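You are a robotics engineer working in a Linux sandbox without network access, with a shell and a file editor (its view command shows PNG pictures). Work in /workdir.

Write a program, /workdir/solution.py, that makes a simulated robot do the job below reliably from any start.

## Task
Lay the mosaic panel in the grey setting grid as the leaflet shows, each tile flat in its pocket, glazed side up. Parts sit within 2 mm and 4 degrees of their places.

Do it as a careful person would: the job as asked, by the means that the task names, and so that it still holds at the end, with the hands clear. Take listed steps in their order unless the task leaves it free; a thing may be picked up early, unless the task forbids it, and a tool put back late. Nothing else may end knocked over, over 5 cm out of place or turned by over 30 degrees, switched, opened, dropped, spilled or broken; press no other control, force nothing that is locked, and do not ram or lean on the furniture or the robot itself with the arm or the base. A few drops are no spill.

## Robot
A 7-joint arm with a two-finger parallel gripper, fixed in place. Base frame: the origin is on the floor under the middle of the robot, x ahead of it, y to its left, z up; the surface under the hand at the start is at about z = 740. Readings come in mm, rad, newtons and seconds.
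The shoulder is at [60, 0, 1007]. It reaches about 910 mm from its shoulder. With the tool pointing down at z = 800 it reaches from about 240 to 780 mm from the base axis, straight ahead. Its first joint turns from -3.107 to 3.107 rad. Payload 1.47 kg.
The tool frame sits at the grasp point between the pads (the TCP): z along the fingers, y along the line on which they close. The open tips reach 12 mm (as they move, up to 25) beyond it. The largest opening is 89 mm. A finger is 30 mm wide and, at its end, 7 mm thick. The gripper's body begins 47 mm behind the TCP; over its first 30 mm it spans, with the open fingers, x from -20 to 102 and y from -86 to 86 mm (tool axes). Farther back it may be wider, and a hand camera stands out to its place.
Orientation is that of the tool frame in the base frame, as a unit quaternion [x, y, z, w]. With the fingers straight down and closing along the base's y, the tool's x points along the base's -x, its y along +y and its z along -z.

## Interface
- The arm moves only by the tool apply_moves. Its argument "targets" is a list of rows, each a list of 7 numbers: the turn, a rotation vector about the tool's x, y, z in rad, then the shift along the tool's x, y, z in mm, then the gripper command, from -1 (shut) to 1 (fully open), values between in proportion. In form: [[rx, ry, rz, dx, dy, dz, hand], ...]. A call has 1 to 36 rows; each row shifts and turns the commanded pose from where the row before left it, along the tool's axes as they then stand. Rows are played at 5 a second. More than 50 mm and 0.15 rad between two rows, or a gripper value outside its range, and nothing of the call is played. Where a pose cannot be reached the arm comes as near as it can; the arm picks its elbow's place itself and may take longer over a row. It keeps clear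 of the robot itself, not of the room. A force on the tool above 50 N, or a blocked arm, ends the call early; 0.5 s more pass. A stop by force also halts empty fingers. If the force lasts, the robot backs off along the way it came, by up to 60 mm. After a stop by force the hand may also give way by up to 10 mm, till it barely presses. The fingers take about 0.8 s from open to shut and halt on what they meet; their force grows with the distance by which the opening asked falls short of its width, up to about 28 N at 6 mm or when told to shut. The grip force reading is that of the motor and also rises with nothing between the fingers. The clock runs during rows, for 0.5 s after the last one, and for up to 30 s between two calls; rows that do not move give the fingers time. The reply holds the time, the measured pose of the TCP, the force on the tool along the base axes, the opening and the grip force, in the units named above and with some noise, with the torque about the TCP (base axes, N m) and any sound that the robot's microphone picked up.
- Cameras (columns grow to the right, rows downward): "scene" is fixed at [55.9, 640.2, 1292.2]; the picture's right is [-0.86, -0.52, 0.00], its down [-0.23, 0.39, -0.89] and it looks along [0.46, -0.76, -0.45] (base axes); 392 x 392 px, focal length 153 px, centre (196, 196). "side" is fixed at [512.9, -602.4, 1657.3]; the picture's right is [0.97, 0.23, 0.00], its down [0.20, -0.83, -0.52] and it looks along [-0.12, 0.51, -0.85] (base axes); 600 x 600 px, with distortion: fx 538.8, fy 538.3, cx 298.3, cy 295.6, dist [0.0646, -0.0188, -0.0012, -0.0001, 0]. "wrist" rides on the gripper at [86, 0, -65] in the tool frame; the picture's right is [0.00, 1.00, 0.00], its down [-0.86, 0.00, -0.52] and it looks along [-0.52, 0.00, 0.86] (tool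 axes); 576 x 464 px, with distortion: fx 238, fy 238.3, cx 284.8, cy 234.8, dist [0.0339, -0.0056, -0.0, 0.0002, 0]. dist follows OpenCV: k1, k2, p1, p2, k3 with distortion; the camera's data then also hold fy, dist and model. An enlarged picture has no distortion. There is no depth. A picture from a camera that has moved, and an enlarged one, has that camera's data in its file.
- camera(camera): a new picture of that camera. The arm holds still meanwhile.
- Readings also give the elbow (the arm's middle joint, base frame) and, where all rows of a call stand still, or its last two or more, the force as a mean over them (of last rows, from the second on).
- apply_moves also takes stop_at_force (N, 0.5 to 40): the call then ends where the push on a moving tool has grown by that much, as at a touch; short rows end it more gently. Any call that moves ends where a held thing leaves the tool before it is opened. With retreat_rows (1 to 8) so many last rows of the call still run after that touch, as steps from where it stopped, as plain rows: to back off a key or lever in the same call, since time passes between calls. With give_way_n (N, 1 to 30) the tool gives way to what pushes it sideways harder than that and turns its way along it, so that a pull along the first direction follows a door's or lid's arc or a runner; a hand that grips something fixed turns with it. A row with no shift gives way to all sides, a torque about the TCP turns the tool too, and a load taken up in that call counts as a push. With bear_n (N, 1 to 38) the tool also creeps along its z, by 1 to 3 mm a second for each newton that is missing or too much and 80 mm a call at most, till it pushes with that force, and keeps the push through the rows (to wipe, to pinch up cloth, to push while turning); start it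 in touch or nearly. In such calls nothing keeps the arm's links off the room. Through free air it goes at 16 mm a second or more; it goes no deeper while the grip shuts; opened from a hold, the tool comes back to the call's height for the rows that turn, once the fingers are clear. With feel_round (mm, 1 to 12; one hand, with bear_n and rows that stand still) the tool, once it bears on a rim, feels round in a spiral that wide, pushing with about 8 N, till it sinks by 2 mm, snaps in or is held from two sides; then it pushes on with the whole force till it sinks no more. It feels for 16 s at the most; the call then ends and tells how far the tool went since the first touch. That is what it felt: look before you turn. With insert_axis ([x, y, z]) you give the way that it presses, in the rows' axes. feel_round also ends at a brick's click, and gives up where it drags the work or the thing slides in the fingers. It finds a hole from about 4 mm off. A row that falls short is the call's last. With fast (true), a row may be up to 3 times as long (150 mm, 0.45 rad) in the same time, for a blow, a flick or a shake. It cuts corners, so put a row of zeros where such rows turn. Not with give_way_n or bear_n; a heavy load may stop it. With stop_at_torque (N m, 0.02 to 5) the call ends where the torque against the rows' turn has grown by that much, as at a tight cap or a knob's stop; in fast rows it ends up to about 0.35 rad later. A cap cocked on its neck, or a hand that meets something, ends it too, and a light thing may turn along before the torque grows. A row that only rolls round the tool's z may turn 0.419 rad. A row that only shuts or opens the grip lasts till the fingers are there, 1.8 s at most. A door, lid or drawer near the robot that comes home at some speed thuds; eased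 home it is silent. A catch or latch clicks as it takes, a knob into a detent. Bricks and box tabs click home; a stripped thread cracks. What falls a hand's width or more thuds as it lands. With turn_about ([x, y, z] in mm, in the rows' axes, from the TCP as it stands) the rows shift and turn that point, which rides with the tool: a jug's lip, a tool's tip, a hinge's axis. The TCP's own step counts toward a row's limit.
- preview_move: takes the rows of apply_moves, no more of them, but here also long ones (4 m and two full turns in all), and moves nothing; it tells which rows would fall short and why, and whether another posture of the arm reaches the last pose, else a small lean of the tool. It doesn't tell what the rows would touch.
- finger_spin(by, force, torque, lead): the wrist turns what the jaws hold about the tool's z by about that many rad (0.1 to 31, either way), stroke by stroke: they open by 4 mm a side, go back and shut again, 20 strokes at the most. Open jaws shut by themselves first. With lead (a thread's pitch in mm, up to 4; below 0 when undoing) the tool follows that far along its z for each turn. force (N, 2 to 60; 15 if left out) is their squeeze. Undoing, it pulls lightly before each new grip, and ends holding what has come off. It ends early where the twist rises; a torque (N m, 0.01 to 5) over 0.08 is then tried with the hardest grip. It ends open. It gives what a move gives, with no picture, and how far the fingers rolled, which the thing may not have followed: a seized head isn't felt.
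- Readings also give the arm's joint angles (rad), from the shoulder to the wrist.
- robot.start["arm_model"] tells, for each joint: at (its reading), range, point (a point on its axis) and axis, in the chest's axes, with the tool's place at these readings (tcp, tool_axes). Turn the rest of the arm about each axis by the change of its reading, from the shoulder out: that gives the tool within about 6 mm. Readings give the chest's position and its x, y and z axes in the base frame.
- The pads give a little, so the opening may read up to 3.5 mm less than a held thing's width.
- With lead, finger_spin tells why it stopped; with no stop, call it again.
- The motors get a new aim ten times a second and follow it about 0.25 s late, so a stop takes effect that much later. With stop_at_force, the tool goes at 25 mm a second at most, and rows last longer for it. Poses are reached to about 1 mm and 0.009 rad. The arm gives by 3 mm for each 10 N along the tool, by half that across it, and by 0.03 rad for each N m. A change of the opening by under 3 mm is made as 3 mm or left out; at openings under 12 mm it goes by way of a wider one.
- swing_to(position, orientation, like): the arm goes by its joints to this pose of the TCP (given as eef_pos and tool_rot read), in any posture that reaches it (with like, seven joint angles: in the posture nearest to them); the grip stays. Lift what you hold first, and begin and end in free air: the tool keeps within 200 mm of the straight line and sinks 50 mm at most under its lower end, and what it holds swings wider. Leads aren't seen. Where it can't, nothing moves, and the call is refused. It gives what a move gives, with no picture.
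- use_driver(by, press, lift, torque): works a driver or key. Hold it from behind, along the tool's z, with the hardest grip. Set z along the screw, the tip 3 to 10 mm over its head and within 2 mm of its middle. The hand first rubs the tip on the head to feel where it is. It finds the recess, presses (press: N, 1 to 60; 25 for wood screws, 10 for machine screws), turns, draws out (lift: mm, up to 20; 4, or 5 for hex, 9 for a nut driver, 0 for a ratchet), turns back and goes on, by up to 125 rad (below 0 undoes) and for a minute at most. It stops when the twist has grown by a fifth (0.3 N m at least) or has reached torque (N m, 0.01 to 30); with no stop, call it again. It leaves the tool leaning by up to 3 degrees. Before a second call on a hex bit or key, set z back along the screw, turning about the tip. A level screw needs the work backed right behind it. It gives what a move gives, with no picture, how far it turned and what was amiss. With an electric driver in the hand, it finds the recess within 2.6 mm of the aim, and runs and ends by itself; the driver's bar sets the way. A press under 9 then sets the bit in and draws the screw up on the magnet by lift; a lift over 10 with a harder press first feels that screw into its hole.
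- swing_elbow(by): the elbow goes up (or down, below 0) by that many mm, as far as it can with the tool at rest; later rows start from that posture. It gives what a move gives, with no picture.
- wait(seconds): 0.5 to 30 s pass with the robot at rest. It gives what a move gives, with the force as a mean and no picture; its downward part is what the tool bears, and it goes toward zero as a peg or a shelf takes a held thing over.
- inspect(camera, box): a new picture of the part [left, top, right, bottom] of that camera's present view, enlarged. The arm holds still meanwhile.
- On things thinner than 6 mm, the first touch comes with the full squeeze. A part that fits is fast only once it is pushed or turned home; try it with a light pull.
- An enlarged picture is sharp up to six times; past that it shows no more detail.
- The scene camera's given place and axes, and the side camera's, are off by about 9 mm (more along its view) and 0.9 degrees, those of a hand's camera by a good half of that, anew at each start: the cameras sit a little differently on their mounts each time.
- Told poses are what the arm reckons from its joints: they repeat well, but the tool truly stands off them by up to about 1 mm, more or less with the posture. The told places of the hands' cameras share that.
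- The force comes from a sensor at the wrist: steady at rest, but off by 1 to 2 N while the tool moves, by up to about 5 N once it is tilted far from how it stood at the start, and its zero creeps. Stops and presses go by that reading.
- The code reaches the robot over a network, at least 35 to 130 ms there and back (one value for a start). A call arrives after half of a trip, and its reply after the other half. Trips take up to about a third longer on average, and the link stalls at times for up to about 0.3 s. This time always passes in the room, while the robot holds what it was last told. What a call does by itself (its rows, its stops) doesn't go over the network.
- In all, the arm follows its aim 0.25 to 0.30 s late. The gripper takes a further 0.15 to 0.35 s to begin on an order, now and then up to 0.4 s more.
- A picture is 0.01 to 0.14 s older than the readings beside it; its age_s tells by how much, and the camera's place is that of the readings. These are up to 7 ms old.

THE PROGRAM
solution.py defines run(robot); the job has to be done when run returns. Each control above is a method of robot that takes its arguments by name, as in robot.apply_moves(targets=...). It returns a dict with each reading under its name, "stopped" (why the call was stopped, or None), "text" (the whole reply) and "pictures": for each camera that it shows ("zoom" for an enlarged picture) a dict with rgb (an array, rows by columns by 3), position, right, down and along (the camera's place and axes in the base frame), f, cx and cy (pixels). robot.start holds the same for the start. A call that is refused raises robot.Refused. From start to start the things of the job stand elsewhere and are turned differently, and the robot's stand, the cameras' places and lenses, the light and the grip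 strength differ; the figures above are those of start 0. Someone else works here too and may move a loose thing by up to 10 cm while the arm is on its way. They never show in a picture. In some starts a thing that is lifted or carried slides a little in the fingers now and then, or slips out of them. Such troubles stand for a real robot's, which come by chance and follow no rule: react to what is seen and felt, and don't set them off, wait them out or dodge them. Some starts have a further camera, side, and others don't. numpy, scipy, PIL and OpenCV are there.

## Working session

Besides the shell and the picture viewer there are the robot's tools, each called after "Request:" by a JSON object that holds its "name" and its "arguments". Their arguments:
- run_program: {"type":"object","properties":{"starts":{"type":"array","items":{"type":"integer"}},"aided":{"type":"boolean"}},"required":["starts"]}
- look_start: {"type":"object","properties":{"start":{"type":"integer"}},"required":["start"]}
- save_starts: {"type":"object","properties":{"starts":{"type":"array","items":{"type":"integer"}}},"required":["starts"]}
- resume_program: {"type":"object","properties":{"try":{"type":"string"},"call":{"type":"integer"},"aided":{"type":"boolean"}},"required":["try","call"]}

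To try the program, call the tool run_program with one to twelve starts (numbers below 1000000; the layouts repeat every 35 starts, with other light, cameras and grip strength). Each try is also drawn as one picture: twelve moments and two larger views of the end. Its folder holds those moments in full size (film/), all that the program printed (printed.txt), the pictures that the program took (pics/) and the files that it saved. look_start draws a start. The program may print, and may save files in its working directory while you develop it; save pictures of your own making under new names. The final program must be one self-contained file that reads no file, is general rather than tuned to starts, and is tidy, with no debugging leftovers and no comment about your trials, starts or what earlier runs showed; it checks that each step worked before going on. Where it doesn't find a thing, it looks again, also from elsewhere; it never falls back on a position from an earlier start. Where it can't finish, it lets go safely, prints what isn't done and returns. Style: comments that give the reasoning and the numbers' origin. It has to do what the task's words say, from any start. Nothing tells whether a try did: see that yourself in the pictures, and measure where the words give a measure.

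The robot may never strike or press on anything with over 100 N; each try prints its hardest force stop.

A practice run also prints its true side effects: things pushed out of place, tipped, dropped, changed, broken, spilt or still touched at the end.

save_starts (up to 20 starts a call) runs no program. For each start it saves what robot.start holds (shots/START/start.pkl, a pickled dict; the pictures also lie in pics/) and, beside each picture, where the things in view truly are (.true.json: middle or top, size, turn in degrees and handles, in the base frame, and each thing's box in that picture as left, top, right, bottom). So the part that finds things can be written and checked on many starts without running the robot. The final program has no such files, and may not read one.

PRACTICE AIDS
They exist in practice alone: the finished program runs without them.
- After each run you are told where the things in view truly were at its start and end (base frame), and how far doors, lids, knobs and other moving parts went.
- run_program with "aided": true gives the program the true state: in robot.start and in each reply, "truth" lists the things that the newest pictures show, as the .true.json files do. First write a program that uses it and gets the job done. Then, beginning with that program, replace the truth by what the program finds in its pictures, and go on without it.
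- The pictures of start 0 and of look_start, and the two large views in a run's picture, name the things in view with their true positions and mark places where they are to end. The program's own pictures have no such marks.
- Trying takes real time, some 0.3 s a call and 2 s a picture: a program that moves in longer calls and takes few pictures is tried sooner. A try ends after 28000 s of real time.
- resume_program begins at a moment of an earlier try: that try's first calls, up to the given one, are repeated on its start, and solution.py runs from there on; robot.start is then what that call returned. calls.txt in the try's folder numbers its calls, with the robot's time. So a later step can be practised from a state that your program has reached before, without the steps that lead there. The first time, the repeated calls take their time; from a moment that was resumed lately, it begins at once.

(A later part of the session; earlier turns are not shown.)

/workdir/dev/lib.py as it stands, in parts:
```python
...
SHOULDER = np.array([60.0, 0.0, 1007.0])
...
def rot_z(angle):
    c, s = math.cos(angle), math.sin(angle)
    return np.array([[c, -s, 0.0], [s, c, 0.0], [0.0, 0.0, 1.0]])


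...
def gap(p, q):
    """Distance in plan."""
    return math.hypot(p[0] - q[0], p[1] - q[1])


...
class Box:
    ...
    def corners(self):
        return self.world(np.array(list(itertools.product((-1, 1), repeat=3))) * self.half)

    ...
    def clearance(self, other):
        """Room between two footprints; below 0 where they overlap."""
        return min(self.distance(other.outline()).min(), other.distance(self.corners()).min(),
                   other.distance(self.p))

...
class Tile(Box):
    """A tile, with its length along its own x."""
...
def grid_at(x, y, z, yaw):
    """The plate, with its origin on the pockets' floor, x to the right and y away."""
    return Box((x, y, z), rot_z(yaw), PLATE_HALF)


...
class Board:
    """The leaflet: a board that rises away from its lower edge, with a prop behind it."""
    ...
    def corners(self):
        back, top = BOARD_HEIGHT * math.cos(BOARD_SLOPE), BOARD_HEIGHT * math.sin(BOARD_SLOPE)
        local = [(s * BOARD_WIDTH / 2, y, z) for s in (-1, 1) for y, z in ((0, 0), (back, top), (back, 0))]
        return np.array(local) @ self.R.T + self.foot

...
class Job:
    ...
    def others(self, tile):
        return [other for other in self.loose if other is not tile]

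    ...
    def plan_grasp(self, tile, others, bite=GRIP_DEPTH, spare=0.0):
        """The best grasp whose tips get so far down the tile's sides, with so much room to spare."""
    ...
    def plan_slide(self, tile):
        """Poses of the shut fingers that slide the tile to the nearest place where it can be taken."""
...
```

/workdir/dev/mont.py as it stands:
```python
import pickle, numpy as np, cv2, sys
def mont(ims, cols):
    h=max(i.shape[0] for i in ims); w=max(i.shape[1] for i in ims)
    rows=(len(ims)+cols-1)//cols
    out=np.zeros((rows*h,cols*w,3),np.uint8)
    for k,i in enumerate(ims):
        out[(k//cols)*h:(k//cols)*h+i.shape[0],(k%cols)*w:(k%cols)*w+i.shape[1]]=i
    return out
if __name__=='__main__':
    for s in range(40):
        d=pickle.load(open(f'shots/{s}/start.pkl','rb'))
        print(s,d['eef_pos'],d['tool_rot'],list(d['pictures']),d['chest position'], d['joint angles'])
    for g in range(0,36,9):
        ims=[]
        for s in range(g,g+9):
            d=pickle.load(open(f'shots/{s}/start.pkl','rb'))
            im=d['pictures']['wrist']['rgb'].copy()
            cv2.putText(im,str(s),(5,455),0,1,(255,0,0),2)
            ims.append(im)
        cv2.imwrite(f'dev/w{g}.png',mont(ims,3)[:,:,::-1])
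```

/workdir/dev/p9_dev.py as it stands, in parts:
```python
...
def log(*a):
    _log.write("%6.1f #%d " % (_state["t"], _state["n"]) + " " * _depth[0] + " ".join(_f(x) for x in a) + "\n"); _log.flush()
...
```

Request:
{"name": "run_program", "arguments": {"starts": [35,36,37,38,39,40,41,42,43,44,45,46]}}

```text
start 35: the program ran to its end; ended at 213 s after 184 calls; force stops 0; side effects: none; picture: runs/012_start35/film.png
truly, at the start (base frame, mm): green border strip middle [573.0, -402.0, 746.0], turned -84.0 degrees; white half tile middle [352.0, -181.0, 746.0], turned -108.0 degrees; green border strip middle [321.0, 109.0, 746.0], turned 123.0 degrees; yellow half tile middle [613.0, -309.0, 746.0], turned -162.0 degrees; white square tile middle [369.0, 215.0, 746.0], turned 77.0 degrees; grey half tile middle [417.0, -473.0, 746.0], turned 0.0 degrees; blue half tile middle [380.0, 309.0, 746.0], turned 93.0 degrees; grey half tile middle [590.0, -41.0, 746.0], turned -35.0 degrees; blue square tile middle [407.0, -253.0, 746.0], turned 10.0 degrees; yellow square tile middle [475.0, -180.0, 746.0], turned -94.0 degrees; yellow square tile middle [620.0, 376.0, 746.0], turned 104.0 degrees; blue square tile middle [616.0, 65.0, 746.0], turned -49.0 degrees; grey half tile middle [493.0, 284.0, 746.0], turned -34.0 degrees; blue half tile middle [471.0, 212.0, 746.0], turned 81.0 degrees; grey half tile middle [472.0, 449.0, 746.0], turned -77.0 degrees; white square tile middle [334.0, -52.0, 746.0], turned -102.0 degrees
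truly, at the end (base frame, mm): green border strip middle [573.0, -402.0, 746.0], turned -84.0 degrees; white half tile middle [352.0, -181.0, 746.0], turned -108.0 degrees; green border strip middle [321.0, 109.0, 746.0], turned 123.0 degrees; yellow half tile middle [613.0, -309.0, 746.0], turned -162.0 degrees; white square tile middle [369.0, 215.0, 746.0], turned 77.0 degrees; grey half tile middle [417.0, -473.0, 746.0], turned 0.0 degrees; blue half tile middle [380.0, 309.0, 746.0], turned 93.0 degrees; grey half tile middle [590.0, -41.0, 746.0], turned -35.0 degrees; blue square tile middle [406.0, -254.0, 746.0], turned 9.0 degrees; yellow square tile middle [475.0, -180.0, 746.0], turned -94.0 degrees; yellow square tile middle [620.0, 376.0, 746.0], turned 104.0 degrees; blue square tile middle [616.0, 65.0, 746.0], turned -49.0 degrees; grey half tile middle [493.0, 284.0, 746.0], turned -34.0 degrees; blue half tile middle [465.0, 213.0, 746.0], turned 78.0 degrees; grey half tile middle [472.0, 449.0, 746.0], turned -77.0 degrees; white square tile middle [334.0, -52.0, 746.0], turned -102.0 degrees
laid 0

start 36: the program ran to its end; ended at 180 s after 154 calls; force stops 0; side effects: none; picture: runs/012_start36/film.png
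truly, at the start (base frame, mm): green border strip middle [854.0, 153.0, 746.0], turned -17.0 degrees; white half tile middle [383.0, 180.0, 746.0], turned -44.0 degrees; green border strip middle [377.0, 523.0, 746.0], turned 157.0 degrees; yellow half tile middle [638.0, 13.0, 746.0], turned -30.0 degrees; white square tile middle [216.0, 446.0, 746.0], turned -116.0 degrees; grey half tile middle [745.0, -97.0, 746.0], turned 63.0 degrees; blue half tile middle [291.0, 360.0, 746.0], turned 79.0 degrees; grey half tile middle [764.0, 76.0, 746.0], turned -123.0 degrees; blue square tile middle [853.0, 20.0, 746.0], turned 136.0 degrees; yellow square tile middle [625.0, -74.0, 746.0], turned -27.0 degrees; yellow square tile middle [511.0, 404.0, 746.0], turned -30.0 degrees; blue square tile middle [423.0, 605.0, 746.0], turned -61.0 degrees; grey half tile middle [196.0, 316.0, 746.0], turned -100.0 degrees; blue half tile middle [291.0, 219.0, 746.0], turned -65.0 degrees; grey half tile middle [276.0, 516.0, 746.0], turned -157.0 degrees; white square tile middle [546.0, -10.0, 746.0], turned -157.0 degrees
truly, at the end (base frame, mm): green border strip middle [854.0, 153.0, 746.0], turned -17.0 degrees; white half tile middle [383.0, 180.0, 746.0], turned -44.0 degrees; green border strip middle [377.0, 523.0, 746.0], turned 157.0 degrees; yellow half tile middle [638.0, 13.0, 746.0], turned -30.0 degrees; white square tile middle [216.0, 446.0, 746.0], turned -116.0 degrees; grey half tile middle [745.0, -97.0, 746.0], turned 63.0 degrees; blue half tile middle [291.0, 360.0, 746.0], turned 79.0 degrees; grey half tile middle [764.0, 76.0, 746.0], turned -123.0 degrees; blue square tile middle [853.0, 20.0, 746.0], turned 136.0 degrees; yellow square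 tile middle [625.0, -74.0, 746.0], turned -27.0 degrees; yellow square tile middle [511.0, 404.0, 746.0], turned -30.0 degrees; blue square tile middle [423.0, 605.0, 746.0], turned -61.0 degrees; grey half tile middle [196.0, 316.0, 746.0], turned -100.0 degrees; blue half tile middle [298.0, 220.0, 746.0], turned -72.0 degrees; grey half tile middle [276.0, 516.0, 746.0], turned -157.0 degrees; white square tile middle [546.0, -10.0, 746.0], turned -157.0 degrees
laid 0

start 37: the program ran to its end; ended at 163 s after 144 calls; force stops 0; side effects: none; picture: runs/012_start37/film.png
truly, at the start (base frame, mm): green border strip middle [486.0, 420.0, 746.0], turned -62.0 degrees; white half tile middle [633.0, 216.0, 746.0], turned 110.0 degrees; green border strip middle [190.0, 809.0, 746.0], turned -163.0 degrees; yellow half tile middle [535.0, 48.0, 746.0], turned -16.0 degrees; white square tile middle [187.0, 496.0, 746.0], turned 168.0 degrees; grey half tile middle [376.0, 148.0, 746.0], turned -135.0 degrees; blue half tile middle [238.0, 604.0, 746.0], turned -43.0 degrees; grey half tile middle [536.0, 194.0, 746.0], turned -107.0 degrees; blue square tile middle [812.0, 281.0, 746.0], turned -21.0 degrees; yellow square tile middle [570.0, 121.0, 746.0], turned -40.0 degrees; yellow square tile middle [305.0, 753.0, 746.0], turned 107.0 degrees; blue square tile middle [394.0, 541.0, 746.0], turned -115.0 degrees; grey half tile middle [79.0, 485.0, 746.0], turned 156.0 degrees; blue half tile middle [334.0, 492.0, 746.0], turned 52.0 degrees; grey half tile middle [118.0, 409.0, 746.0], turned 142.0 degrees; white square tile middle [448.0, 117.0, 746.0], turned -148.0 degrees
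truly, at the end (base frame, mm): green border strip middle [486.0, 420.0, 746.0], turned -62.0 degrees; white half tile middle [633.0, 216.0, 746.0], turned 110.0 degrees; green border strip middle [190.0, 809.0, 746.0], turned -163.0 degrees; yellow half tile middle [535.0, 48.0, 746.0], turned -16.0 degrees; white square tile middle [187.0, 496.0, 746.0], turned 168.0 degrees; grey half tile middle [376.0, 148.0, 746.0], turned -135.0 degrees; blue half tile middle [236.0, 603.0, 746.0], turned -45.0 degrees; grey half tile middle [536.0, 194.0, 746.0], turned -107.0 degrees; blue square tile middle [812.0, 281.0, 746.0], turned -21.0 degrees; yellow square tile middle [570.0, 121.0, 746.0], turned -40.0 degrees; yellow square tile middle [305.0, 753.0, 746.0], turned 107.0 degrees; blue square tile middle [394.0, 541.0, 746.0], turned -115.0 degrees; grey half tile middle [79.0, 485.0, 746.0], turned 156.0 degrees; blue half tile middle [334.0, 492.0, 746.0], turned 52.0 degrees; grey half tile middle [118.0, 409.0, 746.0], turned 142.0 degrees; white square tile middle [448.0, 117.0, 746.0], turned -148.0 degrees
laid 0

start 38: the program ran to its end; ended at 212 s after 180 calls; force stops 0; side effects: none; picture: runs/012_start38/film.png
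truly, at the start (base frame, mm): green border strip middle [275.0, -215.0, 746.0], turned -51.0 degrees; white half tile middle [411.0, -476.0, 746.0], turned -5.0 degrees; green border strip middle [463.0, 248.0, 746.0], turned -78.0 degrees; yellow half tile middle [372.0, -413.0, 746.0], turned 50.0 degrees; white square tile middle [319.0, 261.0, 746.0], turned -5.0 degrees; grey half tile middle [320.0, -340.0, 746.0], turned -93.0 degrees; blue half tile middle [542.0, 58.0, 746.0], turned 83.0 degrees; grey half tile middle [278.0, 3.0, 746.0], turned 133.0 degrees; blue square tile middle [498.0, -290.0, 746.0], turned -77.0 degrees; yellow square tile middle [376.0, -244.0, 746.0], turned -174.0 degrees; yellow square tile middle [447.0, 423.0, 746.0], turned -29.0 degrees; blue square tile middle [539.0, 317.0, 746.0], turned 86.0 degrees; grey half tile middle [283.0, 170.0, 746.0], turned -90.0 degrees; blue half tile middle [279.0, 395.0, 746.0], turned -20.0 degrees; grey half tile middle [376.0, 207.0, 746.0], turned 0.0 degrees; white square tile middle [550.0, -183.0, 746.0], turned -83.0 degrees
truly, at the end (base frame, mm): green border strip middle [275.0, -215.0, 746.0], turned -51.0 degrees; white half tile middle [411.0, -476.0, 746.0], turned -5.0 degrees; green border strip middle [463.0, 248.0, 746.0], turned -78.0 degrees; yellow half tile middle [372.0, -413.0, 746.0], turned 50.0 degrees; white square tile middle [319.0, 261.0, 746.0], turned -5.0 degrees; grey half tile middle [320.0, -340.0, 746.0], turned -93.0 degrees; blue half tile middle [542.0, 58.0, 746.0], turned 83.0 degrees; grey half tile middle [278.0, 3.0, 746.0], turned 133.0 degrees; blue square tile middle [498.0, -290.0, 746.0], turned -73.0 degrees; yellow square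 tile middle [376.0, -244.0, 746.0], turned -174.0 degrees; yellow square tile middle [447.0, 423.0, 746.0], turned -29.0 degrees; blue square tile middle [539.0, 317.0, 746.0], turned 86.0 degrees; grey half tile middle [283.0, 170.0, 746.0], turned -90.0 degrees; blue half tile middle [277.0, 393.0, 746.0], turned -2.0 degrees; grey half tile middle [376.0, 207.0, 746.0], turned 0.0 degrees; white square tile middle [550.0, -183.0, 746.0], turned -83.0 degrees
laid 0

start 39: the program ran to its end; ended at 213 s after 180 calls; force stops 0; side effects: none; picture: runs/012_start39/film.png
truly, at the start (base frame, mm): green border strip middle [468.0, 109.0, 746.0], turned 169.0 degrees; white half tile middle [768.0, 298.0, 746.0], turned 93.0 degrees; green border strip middle [451.0, 454.0, 746.0], turned 137.0 degrees; yellow half tile middle [584.0, 158.0, 746.0], turned -107.0 degrees; white square tile middle [274.0, 423.0, 746.0], turned -30.0 degrees; grey half tile middle [781.0, -1.0, 746.0], turned -131.0 degrees; blue half tile middle [101.0, 432.0, 746.0], turned -178.0 degrees; grey half tile middle [573.0, -63.0, 746.0], turned -131.0 degrees; blue square tile middle [591.0, 70.0, 746.0], turned 117.0 degrees; yellow square tile middle [783.0, 143.0, 746.0], turned 64.0 degrees; yellow square tile middle [162.0, 375.0, 746.0], turned -145.0 degrees; blue square tile middle [305.0, 248.0, 746.0], turned 45.0 degrees; grey half tile middle [97.0, 612.0, 746.0], turned 101.0 degrees; blue half tile middle [348.0, 167.0, 746.0], turned -127.0 degrees; grey half tile middle [229.0, 279.0, 746.0], turned 18.0 degrees; white square tile middle [827.0, 354.0, 746.0], turned -177.0 degrees
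truly, at the end (base frame, mm): green border strip middle [468.0, 109.0, 746.0], turned 169.0 degrees; white half tile middle [768.0, 298.0, 746.0], turned 93.0 degrees; green border strip middle [451.0, 454.0, 746.0], turned 137.0 degrees; yellow half tile middle [584.0, 158.0, 746.0], turned -107.0 degrees; white square tile middle [274.0, 423.0, 746.0], turned -30.0 degrees; grey half tile middle [781.0, -1.0, 746.0], turned -131.0 degrees; blue half tile middle [101.0, 432.0, 746.0], turned -178.0 degrees; grey half tile middle [573.0, -63.0, 746.0], turned -131.0 degrees; blue square tile middle [591.0, 70.0, 746.0], turned 117.0 degrees; yellow square tile middle [783.0, 143.0, 746.0], turned 64.0 degrees; yellow square tile middle [162.0, 375.0, 746.0], turned -145.0 degrees; blue square tile middle [306.0, 248.0, 746.0], turned 45.0 degrees; grey half tile middle [97.0, 612.0, 746.0], turned 101.0 degrees; blue half tile middle [354.0, 162.0, 746.0], turned -125.0 degrees; grey half tile middle [229.0, 279.0, 746.0], turned 18.0 degrees; white square tile middle [827.0, 354.0, 746.0], turned -177.0 degrees
laid 0

start 40: the program ran to its end; ended at 211 s after 181 calls; force stops 0; side effects: none; picture: runs/012_start40/film.png
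truly, at the start (base frame, mm): green border strip middle [337.0, -132.0, 746.0], turned -118.0 degrees; white half tile middle [387.0, -369.0, 746.0], turned 19.0 degrees; green border strip middle [460.0, 262.0, 746.0], turned -18.0 degrees; yellow half tile middle [593.0, -47.0, 746.0], turned 173.0 degrees; white square tile middle [519.0, 149.0, 746.0], turned -173.0 degrees; grey half tile middle [600.0, -112.0, 746.0], turned -144.0 degrees; blue half tile middle [658.0, 213.0, 746.0], turned 150.0 degrees; grey half tile middle [516.0, -428.0, 746.0], turned 26.0 degrees; blue square tile middle [719.0, -363.0, 746.0], turned -67.0 degrees; yellow square tile middle [520.0, -244.0, 746.0], turned -111.0 degrees; yellow square tile middle [329.0, 11.0, 746.0], turned 140.0 degrees; blue square tile middle [334.0, 151.0, 746.0], turned -174.0 degrees; grey half tile middle [512.0, 429.0, 746.0], turned 139.0 degrees; blue half tile middle [427.0, 133.0, 746.0], turned -31.0 degrees; grey half tile middle [359.0, 318.0, 746.0], turned -70.0 degrees; white square tile middle [420.0, -279.0, 746.0], turned -116.0 degrees
truly, at the end (base frame, mm): green border strip middle [337.0, -132.0, 746.0], turned -118.0 degrees; white half tile middle [387.0, -369.0, 746.0], turned 19.0 degrees; green border strip middle [460.0, 262.0, 746.0], turned -18.0 degrees; yellow half tile middle [593.0, -47.0, 746.0], turned 173.0 degrees; white square tile middle [519.0, 149.0, 746.0], turned -173.0 degrees; grey half tile middle [600.0, -112.0, 746.0], turned -144.0 degrees; blue half tile middle [658.0, 213.0, 746.0], turned 150.0 degrees; grey half tile middle [516.0, -428.0, 746.0], turned 26.0 degrees; blue square tile middle [719.0, -363.0, 746.0], turned -67.0 degrees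; yellow square tile middle [520.0, -244.0, 746.0], turned -111.0 degrees; yellow square tile middle [329.0, 11.0, 746.0], turned 140.0 degrees; blue square tile middle [334.0, 150.0, 746.0], turned -171.0 degrees; grey half tile middle [512.0, 429.0, 746.0], turned 139.0 degrees; blue half tile middle [424.0, 133.0, 746.0], turned -36.0 degrees; grey half tile middle [359.0, 318.0, 746.0], turned -70.0 degrees; white square tile middle [420.0, -279.0, 746.0], turned -116.0 degrees
laid 0

start 41: the program ran to its end; ended at 227 s after 198 calls; force stops 0; side effects: none; picture: runs/012_start41/film.png
truly, at the start (base frame, mm): green border strip middle [447.0, -427.0, 746.0], turned -73.0 degrees; white half tile middle [306.0, -161.0, 746.0], turned -128.0 degrees; green border strip middle [662.0, 276.0, 746.0], turned 72.0 degrees; yellow half tile middle [484.0, -335.0, 746.0], turned 92.0 degrees; white square tile middle [521.0, 442.0, 746.0], turned 173.0 degrees; grey half tile middle [662.0, -471.0, 746.0], turned 45.0 degrees; blue half tile middle [510.0, 228.0, 746.0], turned 44.0 degrees; grey half tile middle [384.0, -178.0, 746.0], turned -48.0 degrees; blue square tile middle [547.0, -234.0, 746.0], turned -58.0 degrees; yellow square tile middle [347.0, -294.0, 746.0], turned 47.0 degrees; yellow square tile middle [531.0, 334.0, 746.0], turned 132.0 degrees; blue square tile middle [398.0, 460.0, 746.0], turned -49.0 degrees; grey half tile middle [663.0, 409.0, 746.0], turned -164.0 degrees; blue half tile middle [399.0, 204.0, 746.0], turned -86.0 degrees; grey half tile middle [362.0, 361.0, 746.0], turned -2.0 degrees; white square tile middle [588.0, -56.0, 746.0], turned 173.0 degrees
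truly, at the end (base frame, mm): green border strip middle [447.0, -427.0, 746.0], turned -73.0 degrees; white half tile middle [306.0, -161.0, 746.0], turned -128.0 degrees; green border strip middle [662.0, 276.0, 746.0], turned 72.0 degrees; yellow half tile middle [484.0, -335.0, 746.0], turned 92.0 degrees; white square tile middle [521.0, 442.0, 746.0], turned 173.0 degrees; grey half tile middle [662.0, -471.0, 746.0], turned 45.0 degrees; blue half tile middle [510.0, 228.0, 746.0], turned 44.0 degrees; grey half tile middle [384.0, -178.0, 746.0], turned -48.0 degrees; blue square tile middle [550.0, -232.0, 746.0], turned -58.0 degrees; yellow square tile middle [347.0, -294.0, 746.0], turned 47.0 degrees; yellow square tile middle [531.0, 334.0, 746.0], turned 132.0 degrees; blue square tile middle [398.0, 460.0, 746.0], turned -49.0 degrees; grey half tile middle [663.0, 409.0, 746.0], turned -164.0 degrees; blue half tile middle [409.0, 203.0, 746.0], turned -82.0 degrees; grey half tile middle [362.0, 361.0, 746.0], turned -2.0 degrees; white square tile middle [588.0, -56.0, 746.0], turned 173.0 degrees
laid 0

start 42: the program ran to its end; ended at 217 s after 186 calls; force stops 0; side effects: none; picture: runs/012_start42/film.png
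truly, at the start (base frame, mm): green border strip middle [528.0, -164.0, 746.0], turned -87.0 degrees; white half tile middle [541.0, -369.0, 746.0], turned 124.0 degrees; green border strip middle [525.0, 190.0, 746.0], turned 113.0 degrees; yellow half tile middle [421.0, -445.0, 746.0], turned -16.0 degrees; white square tile middle [704.0, 294.0, 746.0], turned 127.0 degrees; grey half tile middle [276.0, -275.0, 746.0], turned 98.0 degrees; blue half tile middle [271.0, 193.0, 746.0], turned 26.0 degrees; grey half tile middle [408.0, -335.0, 746.0], turned 21.0 degrees; blue square tile middle [479.0, -272.0, 746.0], turned -88.0 degrees; yellow square tile middle [618.0, -332.0, 746.0], turned 119.0 degrees; yellow square tile middle [551.0, -16.0, 746.0], turned 164.0 degrees; blue square tile middle [403.0, 208.0, 746.0], turned -62.0 degrees; grey half tile middle [282.0, 249.0, 746.0], turned 5.0 degrees; blue half tile middle [249.0, 67.0, 746.0], turned -97.0 degrees; grey half tile middle [585.0, 381.0, 746.0], turned 44.0 degrees; white square tile middle [362.0, -220.0, 746.0], turned 91.0 degrees
truly, at the end (base frame, mm): green border strip middle [528.0, -164.0, 746.0], turned -87.0 degrees; white half tile middle [541.0, -369.0, 746.0], turned 124.0 degrees; green border strip middle [525.0, 190.0, 746.0], turned 113.0 degrees; yellow half tile middle [421.0, -445.0, 746.0], turned -16.0 degrees; white square tile middle [704.0, 294.0, 746.0], turned 127.0 degrees; grey half tile middle [276.0, -275.0, 746.0], turned 98.0 degrees; blue half tile middle [271.0, 193.0, 746.0], turned 26.0 degrees; grey half tile middle [408.0, -335.0, 746.0], turned 21.0 degrees; blue square tile middle [479.0, -272.0, 746.0], turned -88.0 degrees; yellow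 square tile middle [618.0, -332.0, 746.0], turned 119.0 degrees; yellow square tile middle [551.0, -16.0, 746.0], turned 164.0 degrees; blue square tile middle [405.0, 206.0, 746.0], turned -59.0 degrees; grey half tile middle [282.0, 249.0, 746.0], turned 5.0 degrees; blue half tile middle [244.0, 66.0, 746.0], turned -96.0 degrees; grey half tile middle [585.0, 381.0, 746.0], turned 44.0 degrees; white square tile middle [362.0, -220.0, 746.0], turned 91.0 degrees
laid 0

start 43: the program ran to its end; ended at 201 s after 181 calls; force stops 0; side effects: none; picture: runs/012_start43/film.png
truly, at the start (base frame, mm): green border strip middle [509.0, -584.0, 746.0], turned -27.0 degrees; white half tile middle [606.0, -298.0, 746.0], turned -71.0 degrees; green border strip middle [590.0, 134.0, 746.0], turned -77.0 degrees; yellow half tile middle [545.0, -317.0, 746.0], turned 56.0 degrees; white square tile middle [689.0, 183.0, 746.0], turned -106.0 degrees; grey half tile middle [384.0, -371.0, 746.0], turned -26.0 degrees; blue half tile middle [620.0, -97.0, 746.0], turned -124.0 degrees; grey half tile middle [346.0, -298.0, 746.0], turned 155.0 degrees; blue square tile middle [365.0, -494.0, 746.0], turned -36.0 degrees; yellow square tile middle [608.0, -462.0, 746.0], turned -40.0 degrees; yellow square tile middle [365.0, 112.0, 746.0], turned -125.0 degrees; blue square tile middle [527.0, 324.0, 746.0], turned -57.0 degrees; grey half tile middle [451.0, 142.0, 746.0], turned 106.0 degrees; blue half tile middle [719.0, 272.0, 746.0], turned 17.0 degrees; grey half tile middle [320.0, -63.0, 746.0], turned -15.0 degrees; white square tile middle [511.0, -458.0, 746.0], turned 39.0 degrees
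truly, at the end (base frame, mm): green border strip middle [509.0, -584.0, 746.0], turned -27.0 degrees; white half tile middle [606.0, -298.0, 746.0], turned -71.0 degrees; green border strip middle [590.0, 134.0, 746.0], turned -77.0 degrees; yellow half tile middle [545.0, -317.0, 746.0], turned 56.0 degrees; white square tile middle [689.0, 183.0, 746.0], turned -106.0 degrees; grey half tile middle [384.0, -371.0, 746.0], turned -26.0 degrees; blue half tile middle [624.0, -100.0, 746.0], turned -124.0 degrees; grey half tile middle [346.0, -298.0, 746.0], turned 155.0 degrees; blue square tile middle [365.0, -494.0, 746.0], turned -38.0 degrees; yellow square tile middle [608.0, -462.0, 746.0], turned -40.0 degrees; yellow square tile middle [365.0, 112.0, 746.0], turned -125.0 degrees; blue square tile middle [527.0, 324.0, 746.0], turned -57.0 degrees; grey half tile middle [451.0, 142.0, 746.0], turned 106.0 degrees; blue half tile middle [719.0, 272.0, 746.0], turned 17.0 degrees; grey half tile middle [320.0, -63.0, 746.0], turned -15.0 degrees; white square tile middle [511.0, -458.0, 746.0], turned 39.0 degrees
laid 0

start 44: the program ran to its end; ended at 168 s after 143 calls; force stops 0; side effects: none; picture: runs/012_start44/film.png
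truly, at the start (base frame, mm): green border strip middle [647.0, 333.0, 746.0], turned -23.0 degrees; white half tile middle [632.0, 121.0, 746.0], turned 156.0 degrees; green border strip middle [355.0, 664.0, 746.0], turned -30.0 degrees; yellow half tile middle [582.0, 427.0, 746.0], turned -16.0 degrees; white square tile middle [136.0, 556.0, 746.0], turned 21.0 degrees; grey half tile middle [552.0, 235.0, 746.0], turned -130.0 degrees; blue half tile middle [300.0, 604.0, 746.0], turned 137.0 degrees; grey half tile middle [325.0, 270.0, 746.0], turned -57.0 degrees; blue square tile middle [751.0, 45.0, 746.0], turned -113.0 degrees; yellow square tile middle [563.0, 35.0, 746.0], turned 65.0 degrees; yellow square tile middle [28.0, 685.0, 746.0], turned 109.0 degrees; blue square tile middle [461.0, 529.0, 746.0], turned -153.0 degrees; grey half tile middle [240.0, 487.0, 746.0], turned 54.0 degrees; blue half tile middle [233.0, 363.0, 746.0], turned 96.0 degrees; grey half tile middle [72.0, 482.0, 746.0], turned -124.0 degrees; white square tile middle [438.0, 160.0, 746.0], turned 139.0 degrees
truly, at the end (base frame, mm): green border strip middle [647.0, 333.0, 746.0], turned -23.0 degrees; white half tile middle [632.0, 121.0, 746.0], turned 156.0 degrees; green border strip middle [355.0, 664.0, 746.0], turned -30.0 degrees; yellow half tile middle [582.0, 427.0, 746.0], turned -16.0 degrees; white square tile middle [136.0, 556.0, 746.0], turned 21.0 degrees; grey half tile middle [552.0, 235.0, 746.0], turned -130.0 degrees; blue half tile middle [300.0, 604.0, 746.0], turned 137.0 degrees; grey half tile middle [325.0, 270.0, 746.0], turned -57.0 degrees; blue square tile middle [751.0, 45.0, 746.0], turned -113.0 degrees; yellow square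 tile middle [563.0, 35.0, 746.0], turned 65.0 degrees; yellow square tile middle [28.0, 685.0, 746.0], turned 109.0 degrees; blue square tile middle [461.0, 529.0, 746.0], turned -153.0 degrees; grey half tile middle [240.0, 487.0, 746.0], turned 54.0 degrees; blue half tile middle [229.0, 360.0, 746.0], turned 104.0 degrees; grey half tile middle [72.0, 482.0, 746.0], turned -124.0 degrees; white square tile middle [438.0, 160.0, 746.0], turned 139.0 degrees
laid 0

start 45: the program ran to its end; ended at 240 s after 197 calls; force stops 0; side effects: none; picture: runs/012_start45/film.png
truly, at the start (base frame, mm): green border strip middle [605.0, -332.0, 746.0], turned -105.0 degrees; white half tile middle [441.0, -238.0, 746.0], turned -25.0 degrees; green border strip middle [703.0, 407.0, 746.0], turned -64.0 degrees; yellow half tile middle [397.0, -420.0, 746.0], turned 137.0 degrees; white square tile middle [389.0, 415.0, 746.0], turned -134.0 degrees; grey half tile middle [609.0, -234.0, 746.0], turned -115.0 degrees; blue half tile middle [366.0, 302.0, 746.0], turned 106.0 degrees; grey half tile middle [736.0, -369.0, 746.0], turned -149.0 degrees; blue square tile middle [372.0, -138.0, 746.0], turned -27.0 degrees; yellow square tile middle [451.0, -315.0, 746.0], turned 165.0 degrees; yellow square tile middle [645.0, -99.0, 746.0], turned -35.0 degrees; blue square tile middle [660.0, 81.0, 746.0], turned 96.0 degrees; grey half tile middle [345.0, 145.0, 746.0], turned -48.0 degrees; blue half tile middle [665.0, 15.0, 746.0], turned -154.0 degrees; grey half tile middle [779.0, 274.0, 746.0], turned -20.0 degrees; white square tile middle [393.0, -508.0, 746.0], turned -151.0 degrees
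truly, at the end (base frame, mm): green border strip middle [605.0, -332.0, 746.0], turned -105.0 degrees; white half tile middle [441.0, -238.0, 746.0], turned -25.0 degrees; green border strip middle [703.0, 407.0, 746.0], turned -64.0 degrees; yellow half tile middle [397.0, -420.0, 746.0], turned 137.0 degrees; white square tile middle [389.0, 415.0, 746.0], turned -134.0 degrees; grey half tile middle [609.0, -234.0, 746.0], turned -115.0 degrees; blue half tile middle [356.0, 298.0, 746.0], turned 110.0 degrees; grey half tile middle [736.0, -369.0, 746.0], turned -149.0 degrees; blue square tile middle [373.0, -137.0, 746.0], turned -27.0 degrees; yellow square tile middle [451.0, -315.0, 746.0], turned 165.0 degrees; yellow square tile middle [645.0, -99.0, 746.0], turned -35.0 degrees; blue square tile middle [660.0, 81.0, 746.0], turned 96.0 degrees; grey half tile middle [345.0, 145.0, 746.0], turned -48.0 degrees; blue half tile middle [665.0, 15.0, 746.0], turned -154.0 degrees; grey half tile middle [779.0, 274.0, 746.0], turned -20.0 degrees; white square tile middle [393.0, -508.0, 746.0], turned -151.0 degrees
laid 0

start 46: the program ran to its end; ended at 210 s after 181 calls; force stops 0; side effects: none; picture: runs/012_start46/film.png
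truly, at the start (base frame, mm): green border strip middle [507.0, -542.0, 746.0], turned 156.0 degrees; white half tile middle [510.0, -403.0, 746.0], turned 169.0 degrees; green border strip middle [589.0, -37.0, 746.0], turned 65.0 degrees; yellow half tile middle [325.0, -365.0, 746.0], turned -72.0 degrees; white square tile middle [427.0, 298.0, 746.0], turned 165.0 degrees; grey half tile middle [322.0, -283.0, 746.0], turned -4.0 degrees; blue half tile middle [286.0, 26.0, 746.0], turned 121.0 degrees; grey half tile middle [730.0, -320.0, 746.0], turned -53.0 degrees; blue square tile middle [654.0, -476.0, 746.0], turned -25.0 degrees; yellow square tile middle [353.0, -446.0, 746.0], turned 79.0 degrees; yellow square tile middle [435.0, 123.0, 746.0], turned -85.0 degrees; blue square tile middle [297.0, 275.0, 746.0], turned -6.0 degrees; grey half tile middle [248.0, -68.0, 746.0], turned -134.0 degrees; blue half tile middle [258.0, -210.0, 746.0], turned -152.0 degrees; grey half tile middle [262.0, 206.0, 746.0], turned -158.0 degrees; white square tile middle [551.0, -191.0, 746.0], turned -168.0 degrees
truly, at the end (base frame, mm): green border strip middle [507.0, -542.0, 746.0], turned 156.0 degrees; white half tile middle [510.0, -403.0, 746.0], turned 169.0 degrees; green border strip middle [589.0, -37.0, 746.0], turned 65.0 degrees; yellow half tile middle [325.0, -365.0, 746.0], turned -72.0 degrees; white square tile middle [427.0, 298.0, 746.0], turned 165.0 degrees; grey half tile middle [322.0, -283.0, 746.0], turned -4.0 degrees; blue half tile middle [284.0, 25.0, 746.0], turned 125.0 degrees; grey half tile middle [730.0, -320.0, 746.0], turned -53.0 degrees; blue square tile middle [654.0, -476.0, 746.0], turned -25.0 degrees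; yellow square tile middle [353.0, -446.0, 746.0], turned 79.0 degrees; yellow square tile middle [435.0, 123.0, 746.0], turned -85.0 degrees; blue square tile middle [298.0, 275.0, 746.0], turned -7.0 degrees; grey half tile middle [248.0, -68.0, 746.0], turned -134.0 degrees; blue half tile middle [258.0, -210.0, 746.0], turned -152.0 degrees; grey half tile middle [262.0, 206.0, 746.0], turned -158.0 degrees; white square tile middle [551.0, -191.0, 746.0], turned -168.0 degrees
laid 0
```

```bash
cd /workdir && cat > dev/stat2.py <<'E'
import re,sys,glob,collections
import numpy as np
D=collections.defaultdict(list)
for d in sys.argv[1:]:
    s=open(d+'/log.txt').read()
    h=re.search(r'HEIGHT (\S+)',s); sv=re.findall(r'SURVEYED (\d+) lacking (\{.*?\})',s)
    print(d[5:],'h',h and h.group(1),sv[:1],'t',re.findall(r'(\S+) #\d+ +SURVEYED',s)[:1],'fail',s.count('TRAVEL-FAILED'),s.count('CANNOT'),'blocked',s.count('blocked'),'left',s.count('left the tool'), 'drops',s.count('DROP'))
    for m in re.finditer(r'DROP (\w) (\S+) dx (\S+) dy (\S+) dyaw (\S+)',s): D[m.group(2),m.group(1)].append([float(m.group(i)) for i in (3,4,5)])
np.set_printoptions(precision=2,suppress=True,linewidth=200)
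for k in sorted(D):
    a=np.array(D[k])*[1,1,57.3]; print(k,len(a),'mean',a.mean(0),'std',a.std(0),'median abs',np.median(abs(a),0),'max',abs(a).max(0),'n>1.5',(abs(a)>[1.5,1.5,3]).sum(0))
E
python3 dev/stat2.py runs/012_*
```

```text
012_start35 h -0.10 [('20', '{}')] t ['45.5'] fail 0 0 blocked 0 left 0 drops 16
012_start36 h 0.10 [('20', '{}')] t ['51.4'] fail 0 0 blocked 0 left 0 drops 12
012_start37 h 0.30 [('20', '{}')] t ['40.9'] fail 0 0 blocked 0 left 0 drops 12
012_start38 h -0.10 [('20', '{}')] t ['42.8'] fail 0 0 blocked 0 left 0 drops 16
012_start39 h 0.10 [('20', '{}')] t ['43.0'] fail 0 0 blocked 0 left 0 drops 16
012_start40 h 0.70 [('20', '{}')] t ['42.5'] fail 0 0 blocked 0 left 0 drops 16
012_start41 h 0.20 [('20', '{}')] t ['63.8'] fail 0 0 blocked 0 left 0 drops 16
012_start42 h 0.30 [('20', '{}')] t ['49.2'] fail 0 0 blocked 0 left 0 drops 16
012_start43 h 0.20 [('20', '{}')] t ['41.5'] fail 0 0 blocked 0 left 0 drops 16
012_start44 h -0.70 [('20', '{}')] t ['44.7'] fail 0 0 blocked 0 left 0 drops 12
012_start45 h 1.00 [('21', '{}')] t ['64.8'] fail 0 0 blocked 0 left 0 drops 16
012_start46 h -0.20 [('20', '{}')] t ['43.5'] fail 0 0 blocked 0 left 0 drops 16
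('23.00', 'A') 36 mean [ 0.01  0.14 -0.21] std [0.48 0.72 1.72] median abs [0.33 0.42 0.92] max [1.33 1.77 5.62] n>1.5 [0 3 2]
('23.00', 'B') 36 mean [-0.02 -0.44  0.42] std [0.4  1.18 1.98] median abs [0.21 0.56 1.43] max [0.98 3.65 4.87] n>1.5 [0 5 5]
('23.00', 'C') 36 mean [0.05 0.15 0.44] std [0.45 0.82 1.94] median abs [0.34 0.5  1.29] max [1.14 2.21 7.39] n>1.5 [0 2 3]
('23.00', 'D') 36 mean [-0.09  0.19 -0.06] std [0.39 0.89 1.28] median abs [0.29 0.38 0.83] max [0.96 2.64 4.01] n>1.5 [0 5 1]
('49.00', 'A') 9 mean [-0.06 -0.13  0.51] std [0.25 0.39 0.97] median abs [0.15 0.33 0.23] max [0.45 0.65 2.41] n>1.5 [0 0 0]
('49.00', 'B') 9 mean [ 0.22 -0.03  0.62] std [0.38 0.52 0.8 ] median abs [0.26 0.4  0.92] max [0.69 0.92 2.06] n>1.5 [0 0 0]
('49.00', 'C') 9 mean [-0.11  0.05 -0.22] std [0.49 0.26 1.13] median abs [0.35 0.26 0.97] max [0.95 0.4  1.72] n>1.5 [0 0 0]
('49.00', 'D') 9 mean [ 0.19  0.09 -0.13] std [0.35 0.74 1.2 ] median abs [0.21 0.39 0.69] max [0.79 1.78 2.12] n>1.5 [0 1 0]
```

```bash
cd /workdir && python3 - <<'E'
import sys; sys.path.insert(0,'dev')
from mont import *
import glob
ims=[cv2.resize(cv2.imread(f),(500,380)) for f in sorted(glob.glob('runs/012_*/leaflet_zoom.png'))]
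print(len(ims)); cv2.imwrite('dev/a.png',mont(ims,4))
E
grep SURVEYED runs/012_start45/log.txt | cut -c1-1500
```

```text
12
  64.8 #54 SURVEYED 21 lacking {} (T(green 101x23 605.3 -331.7 746.0 y1.313 t0.000), T(green 101x23 710.7 -495.0 746.0 y1.687 t0.000), T(white 49x49 392.9 -508.0 746.0 y2.083 t0.000), T(grey 49x23 736.6 -369.5 746.0 y0.539 t0.000), T(grey 49x23 608.4 -232.9 746.0 y1.132 t0.000), T(yellow 49x23 743.1 -294.9 746.0 y0.665 t0.000), T(blue 49x49 662.0 82.7 746.0 y0.100 t0.000), T(yellow 49x49 646.1 -96.9 746.0 y2.540 t0.000), T(blue 49x49 372.4 -135.8 746.0 y1.089 t0.000), T(yellow 49x49 451.8 -311.2 746.0 y1.325 t0.000), T(blue 49x23 666.2 15.7 746.0 y0.446 t0.000), T(white 49x23 441.5 -236.4 746.0 y2.698 t0.000), T(yellow 49x23 397.3 -415.9 746.0 y2.426 t0.000), T(None 49x23 106.2 26.3 746.0 y2.167 t0.000), T(green 101x23 704.8 409.2 746.0 y2.017 t0.000), T(green 101x23 420.5 161.0 746.0 y1.254 t0.000), T(white 49x49 389.5 416.5 746.0 y2.373 t0.000), T(grey 49x23 780.7 275.3 746.0 y2.789 t0.000), T(blue 49x23 365.9 303.7 746.0 y1.854 t0.000), T(grey 49x23 345.4 146.8 746.0 y2.309 t0.000), T(white 49x23 535.2 146.4 746.0 y2.020 t0.000))
```

View /workdir/dev/a.png

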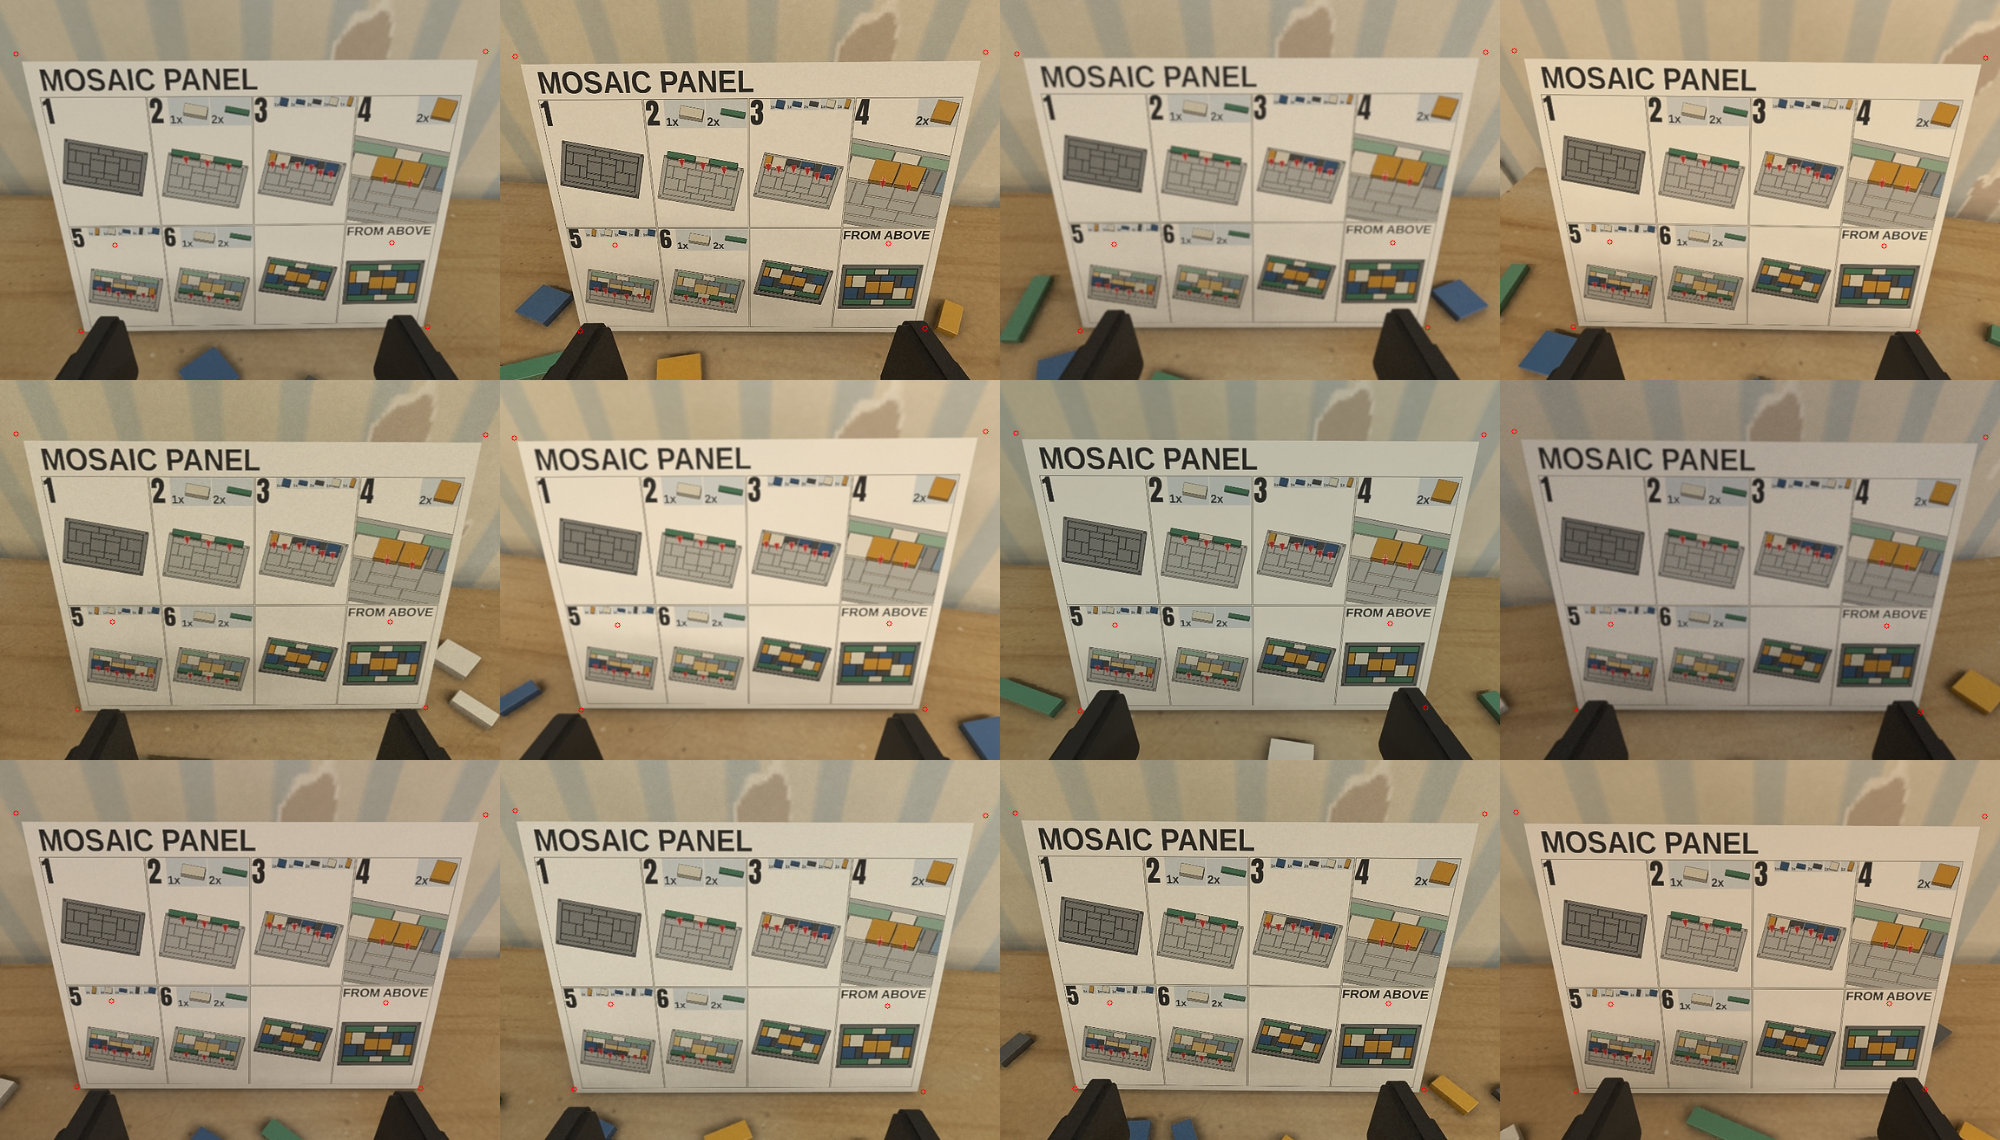

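```bash
cd /workdir && cat > dev/lay.py <<'E'
from lib import *
import json,glob,re,os
def from_log(d):
    s=open(d+'/log.txt').read()
    m=re.search(r'calibrate \(\[(.*)\], B\((\S+) (\S+) (\S+) y([-.\d]+)\)',s); g=list(map(float,m.groups()[1:]))
    b=list(map(float,re.findall(r'Board\((\S+) (\S+) y([-.\d]+)\)',s)[-1]))
    sv=re.search(r'SURVEYED.*',s).group(0)
    tiles=[[c,(float(a),float(w)),[float(x),float(y),746.],float(yaw)] for c,a,w,x,y,yaw in re.findall(r'T\((\w+) (\d+)x(\d+) (\S+) (\S+) \S+ y(\S+) ',sv) if c!='None']
    return dict(grid=g,board=b,tiles=tiles)
def layouts():
    out={}
    for d in sorted(glob.glob('runs/0[1-9][0-9]_start*')):
        try: L=from_log(d)
        except Exception as e: continue
        if len(L['tiles'])==20: out[int(d.split('start')[1])%35]=L
    return dict(sorted(out.items()))
def job_of(L):
    j=Job.__new__(Job); j.grid=grid_at(*L['grid']); j.board=Board(L['board'][:2],L['board'][2]); j.laid={}
    j.loose=[Tile(c,tuple(s),p,rot_z(y)) for c,s,p,y in L['tiles']]
    j.table=list(j.grid.corners()[:,:2])+list(j.board.corners()[:,:2])
    for t in j.loose: j.table+=list(t.corners()[:,:2])
    return j
E
cat > dev/t8.py <<'E'
from lay import *
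import time
for n,L in layouts().items():
    j=job_of(L); out=[]
    for t in j.loose:
        if j.plan_grasp(t,j.others(t)): continue
        t0=time.time(); p=j.plan_slide(t); q=(t.p-j.board.foot)@j.board.R
        out.append('%s%.0fx%.0f r%.0f b(%.0f %.0f) g%.0f %s %.1fs'%(t.colour[:2],*t.size,gap(t.p,SHOULDER),q[0],q[1],j.grid.clearance(t),'FAIL' if p is None else 'l%.2f d%.0f'%(p[0].lean,gap(p[0].p,p[-1].p)),time.time()-t0))
    print(n,'; '.join(out))
E
python3 dev/t8.py
```

```text
0 
1 bl49x49 r705 b(-276 39) g148 l0.60 d24 0.2s; gr101x23 r808 b(341 -42) g178 l0.60 d168 0.3s; bl49x49 r793 b(424 -146) g271 l0.60 d104 0.4s; ye49x23 r797 b(247 13) g156 FAIL 0.2s
2 gr101x23 r819 b(-548 -6) g340 l0.60 d136 0.1s; ye49x49 r792 b(-425 33) g239 l0.60 d104 0.2s; gr101x23 r743 b(-291 32) g122 l0.25 d48 0.2s; gr101x23 r762 b(341 -50) g235 l0.25 d72 0.1s; bl49x49 r802 b(268 39) g217 l0.80 d128 0.1s
3 
4 gr101x23 r422 b(157 -338) g7 l0.25 d16 0.1s; wh49x49 r846 b(283 79) g217 FAIL 0.2s; ye49x49 r737 b(381 -114) g190 l0.25 d48 0.4s; wh49x23 r769 b(272 -1) g159 l0.60 d96 0.6s; gr49x23 r720 b(469 -226) g296 l0.25 d32 0.1s
5 wh49x23 r734 b(-428 88) g278 l0.25 d40 0.4s; bl49x49 r754 b(276 -44) g204 l0.25 d64 0.4s
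6 gr49x23 r764 b(454 -21) g323 l0.25 d72 0.4s; gr101x23 r723 b(-534 -63) g352 l0.25 d40 0.7s; gr49x23 r731 b(-425 28) g265 l0.25 d40 0.4s
7 
8 bl49x23 r713 b(-410 13) g254 l0.25 d24 0.5s; gr101x23 r736 b(450 -176) g307 l0.25 d48 0.2s; ye49x49 r717 b(326 -79) g190 l0.25 d24 0.5s
9 gr101x23 r724 b(-350 -30) g69 l0.25 d40 0.5s; gr101x23 r827 b(-379 68) g142 l0.60 d256 0.2s; wh49x23 r729 b(-574 -135) g269 l0.25 d40 0.3s
10 gr101x23 r818 b(443 -49) g268 l0.60 d144 0.4s; gr49x23 r771 b(319 -17) g207 l0.60 d88 0.3s; ye49x23 r744 b(245 -6) g155 FAIL 0.2s; gr101x23 r764 b(-460 -9) g288 l0.25 d80 0.1s; gr49x23 r771 b(-323 60) g233 l0.60 d80 0.1s
11 bl49x49 r761 b(414 9) g242 l0.25 d72 0.2s; gr49x23 r741 b(258 84) g208 FAIL 0.2s
16 bl49x49 r827 b(-501 -34) g328 l0.60 d160 0.7s; gr49x23 r829 b(-411 23) g269 l0.60 d224 1.0s; gr101x23 r465 b(159 -289) g3 l0.25 d16 0.4s; ye49x49 r858 b(286 84) g215 FAIL 0.4s; wh49x49 r720 b(421 -152) g258 l0.25 d32 0.1s
23 bl49x23 r767 b(-272 138) g248 l0.80 d88 0.2s; gr101x23 r714 b(437 -212) g294 l0.25 d32 0.1s; ye49x23 r752 b(366 -71) g252 l0.25 d72 0.4s
27 gr101x23 r772 b(-253 85) g164 FAIL 0.1s; ye49x49 r782 b(371 -5) g213 l0.60 d96 0.3s; wh49x23 r711 b(367 -89) g204 l0.25 d16 0.1s; gr49x23 r776 b(308 24) g192 l0.60 d88 0.4s
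31 bl49x49 r738 b(409 -90) g307 l0.25 d48 0.1s; ye49x23 r761 b(327 15) g261 l0.25 d72 0.1s
```

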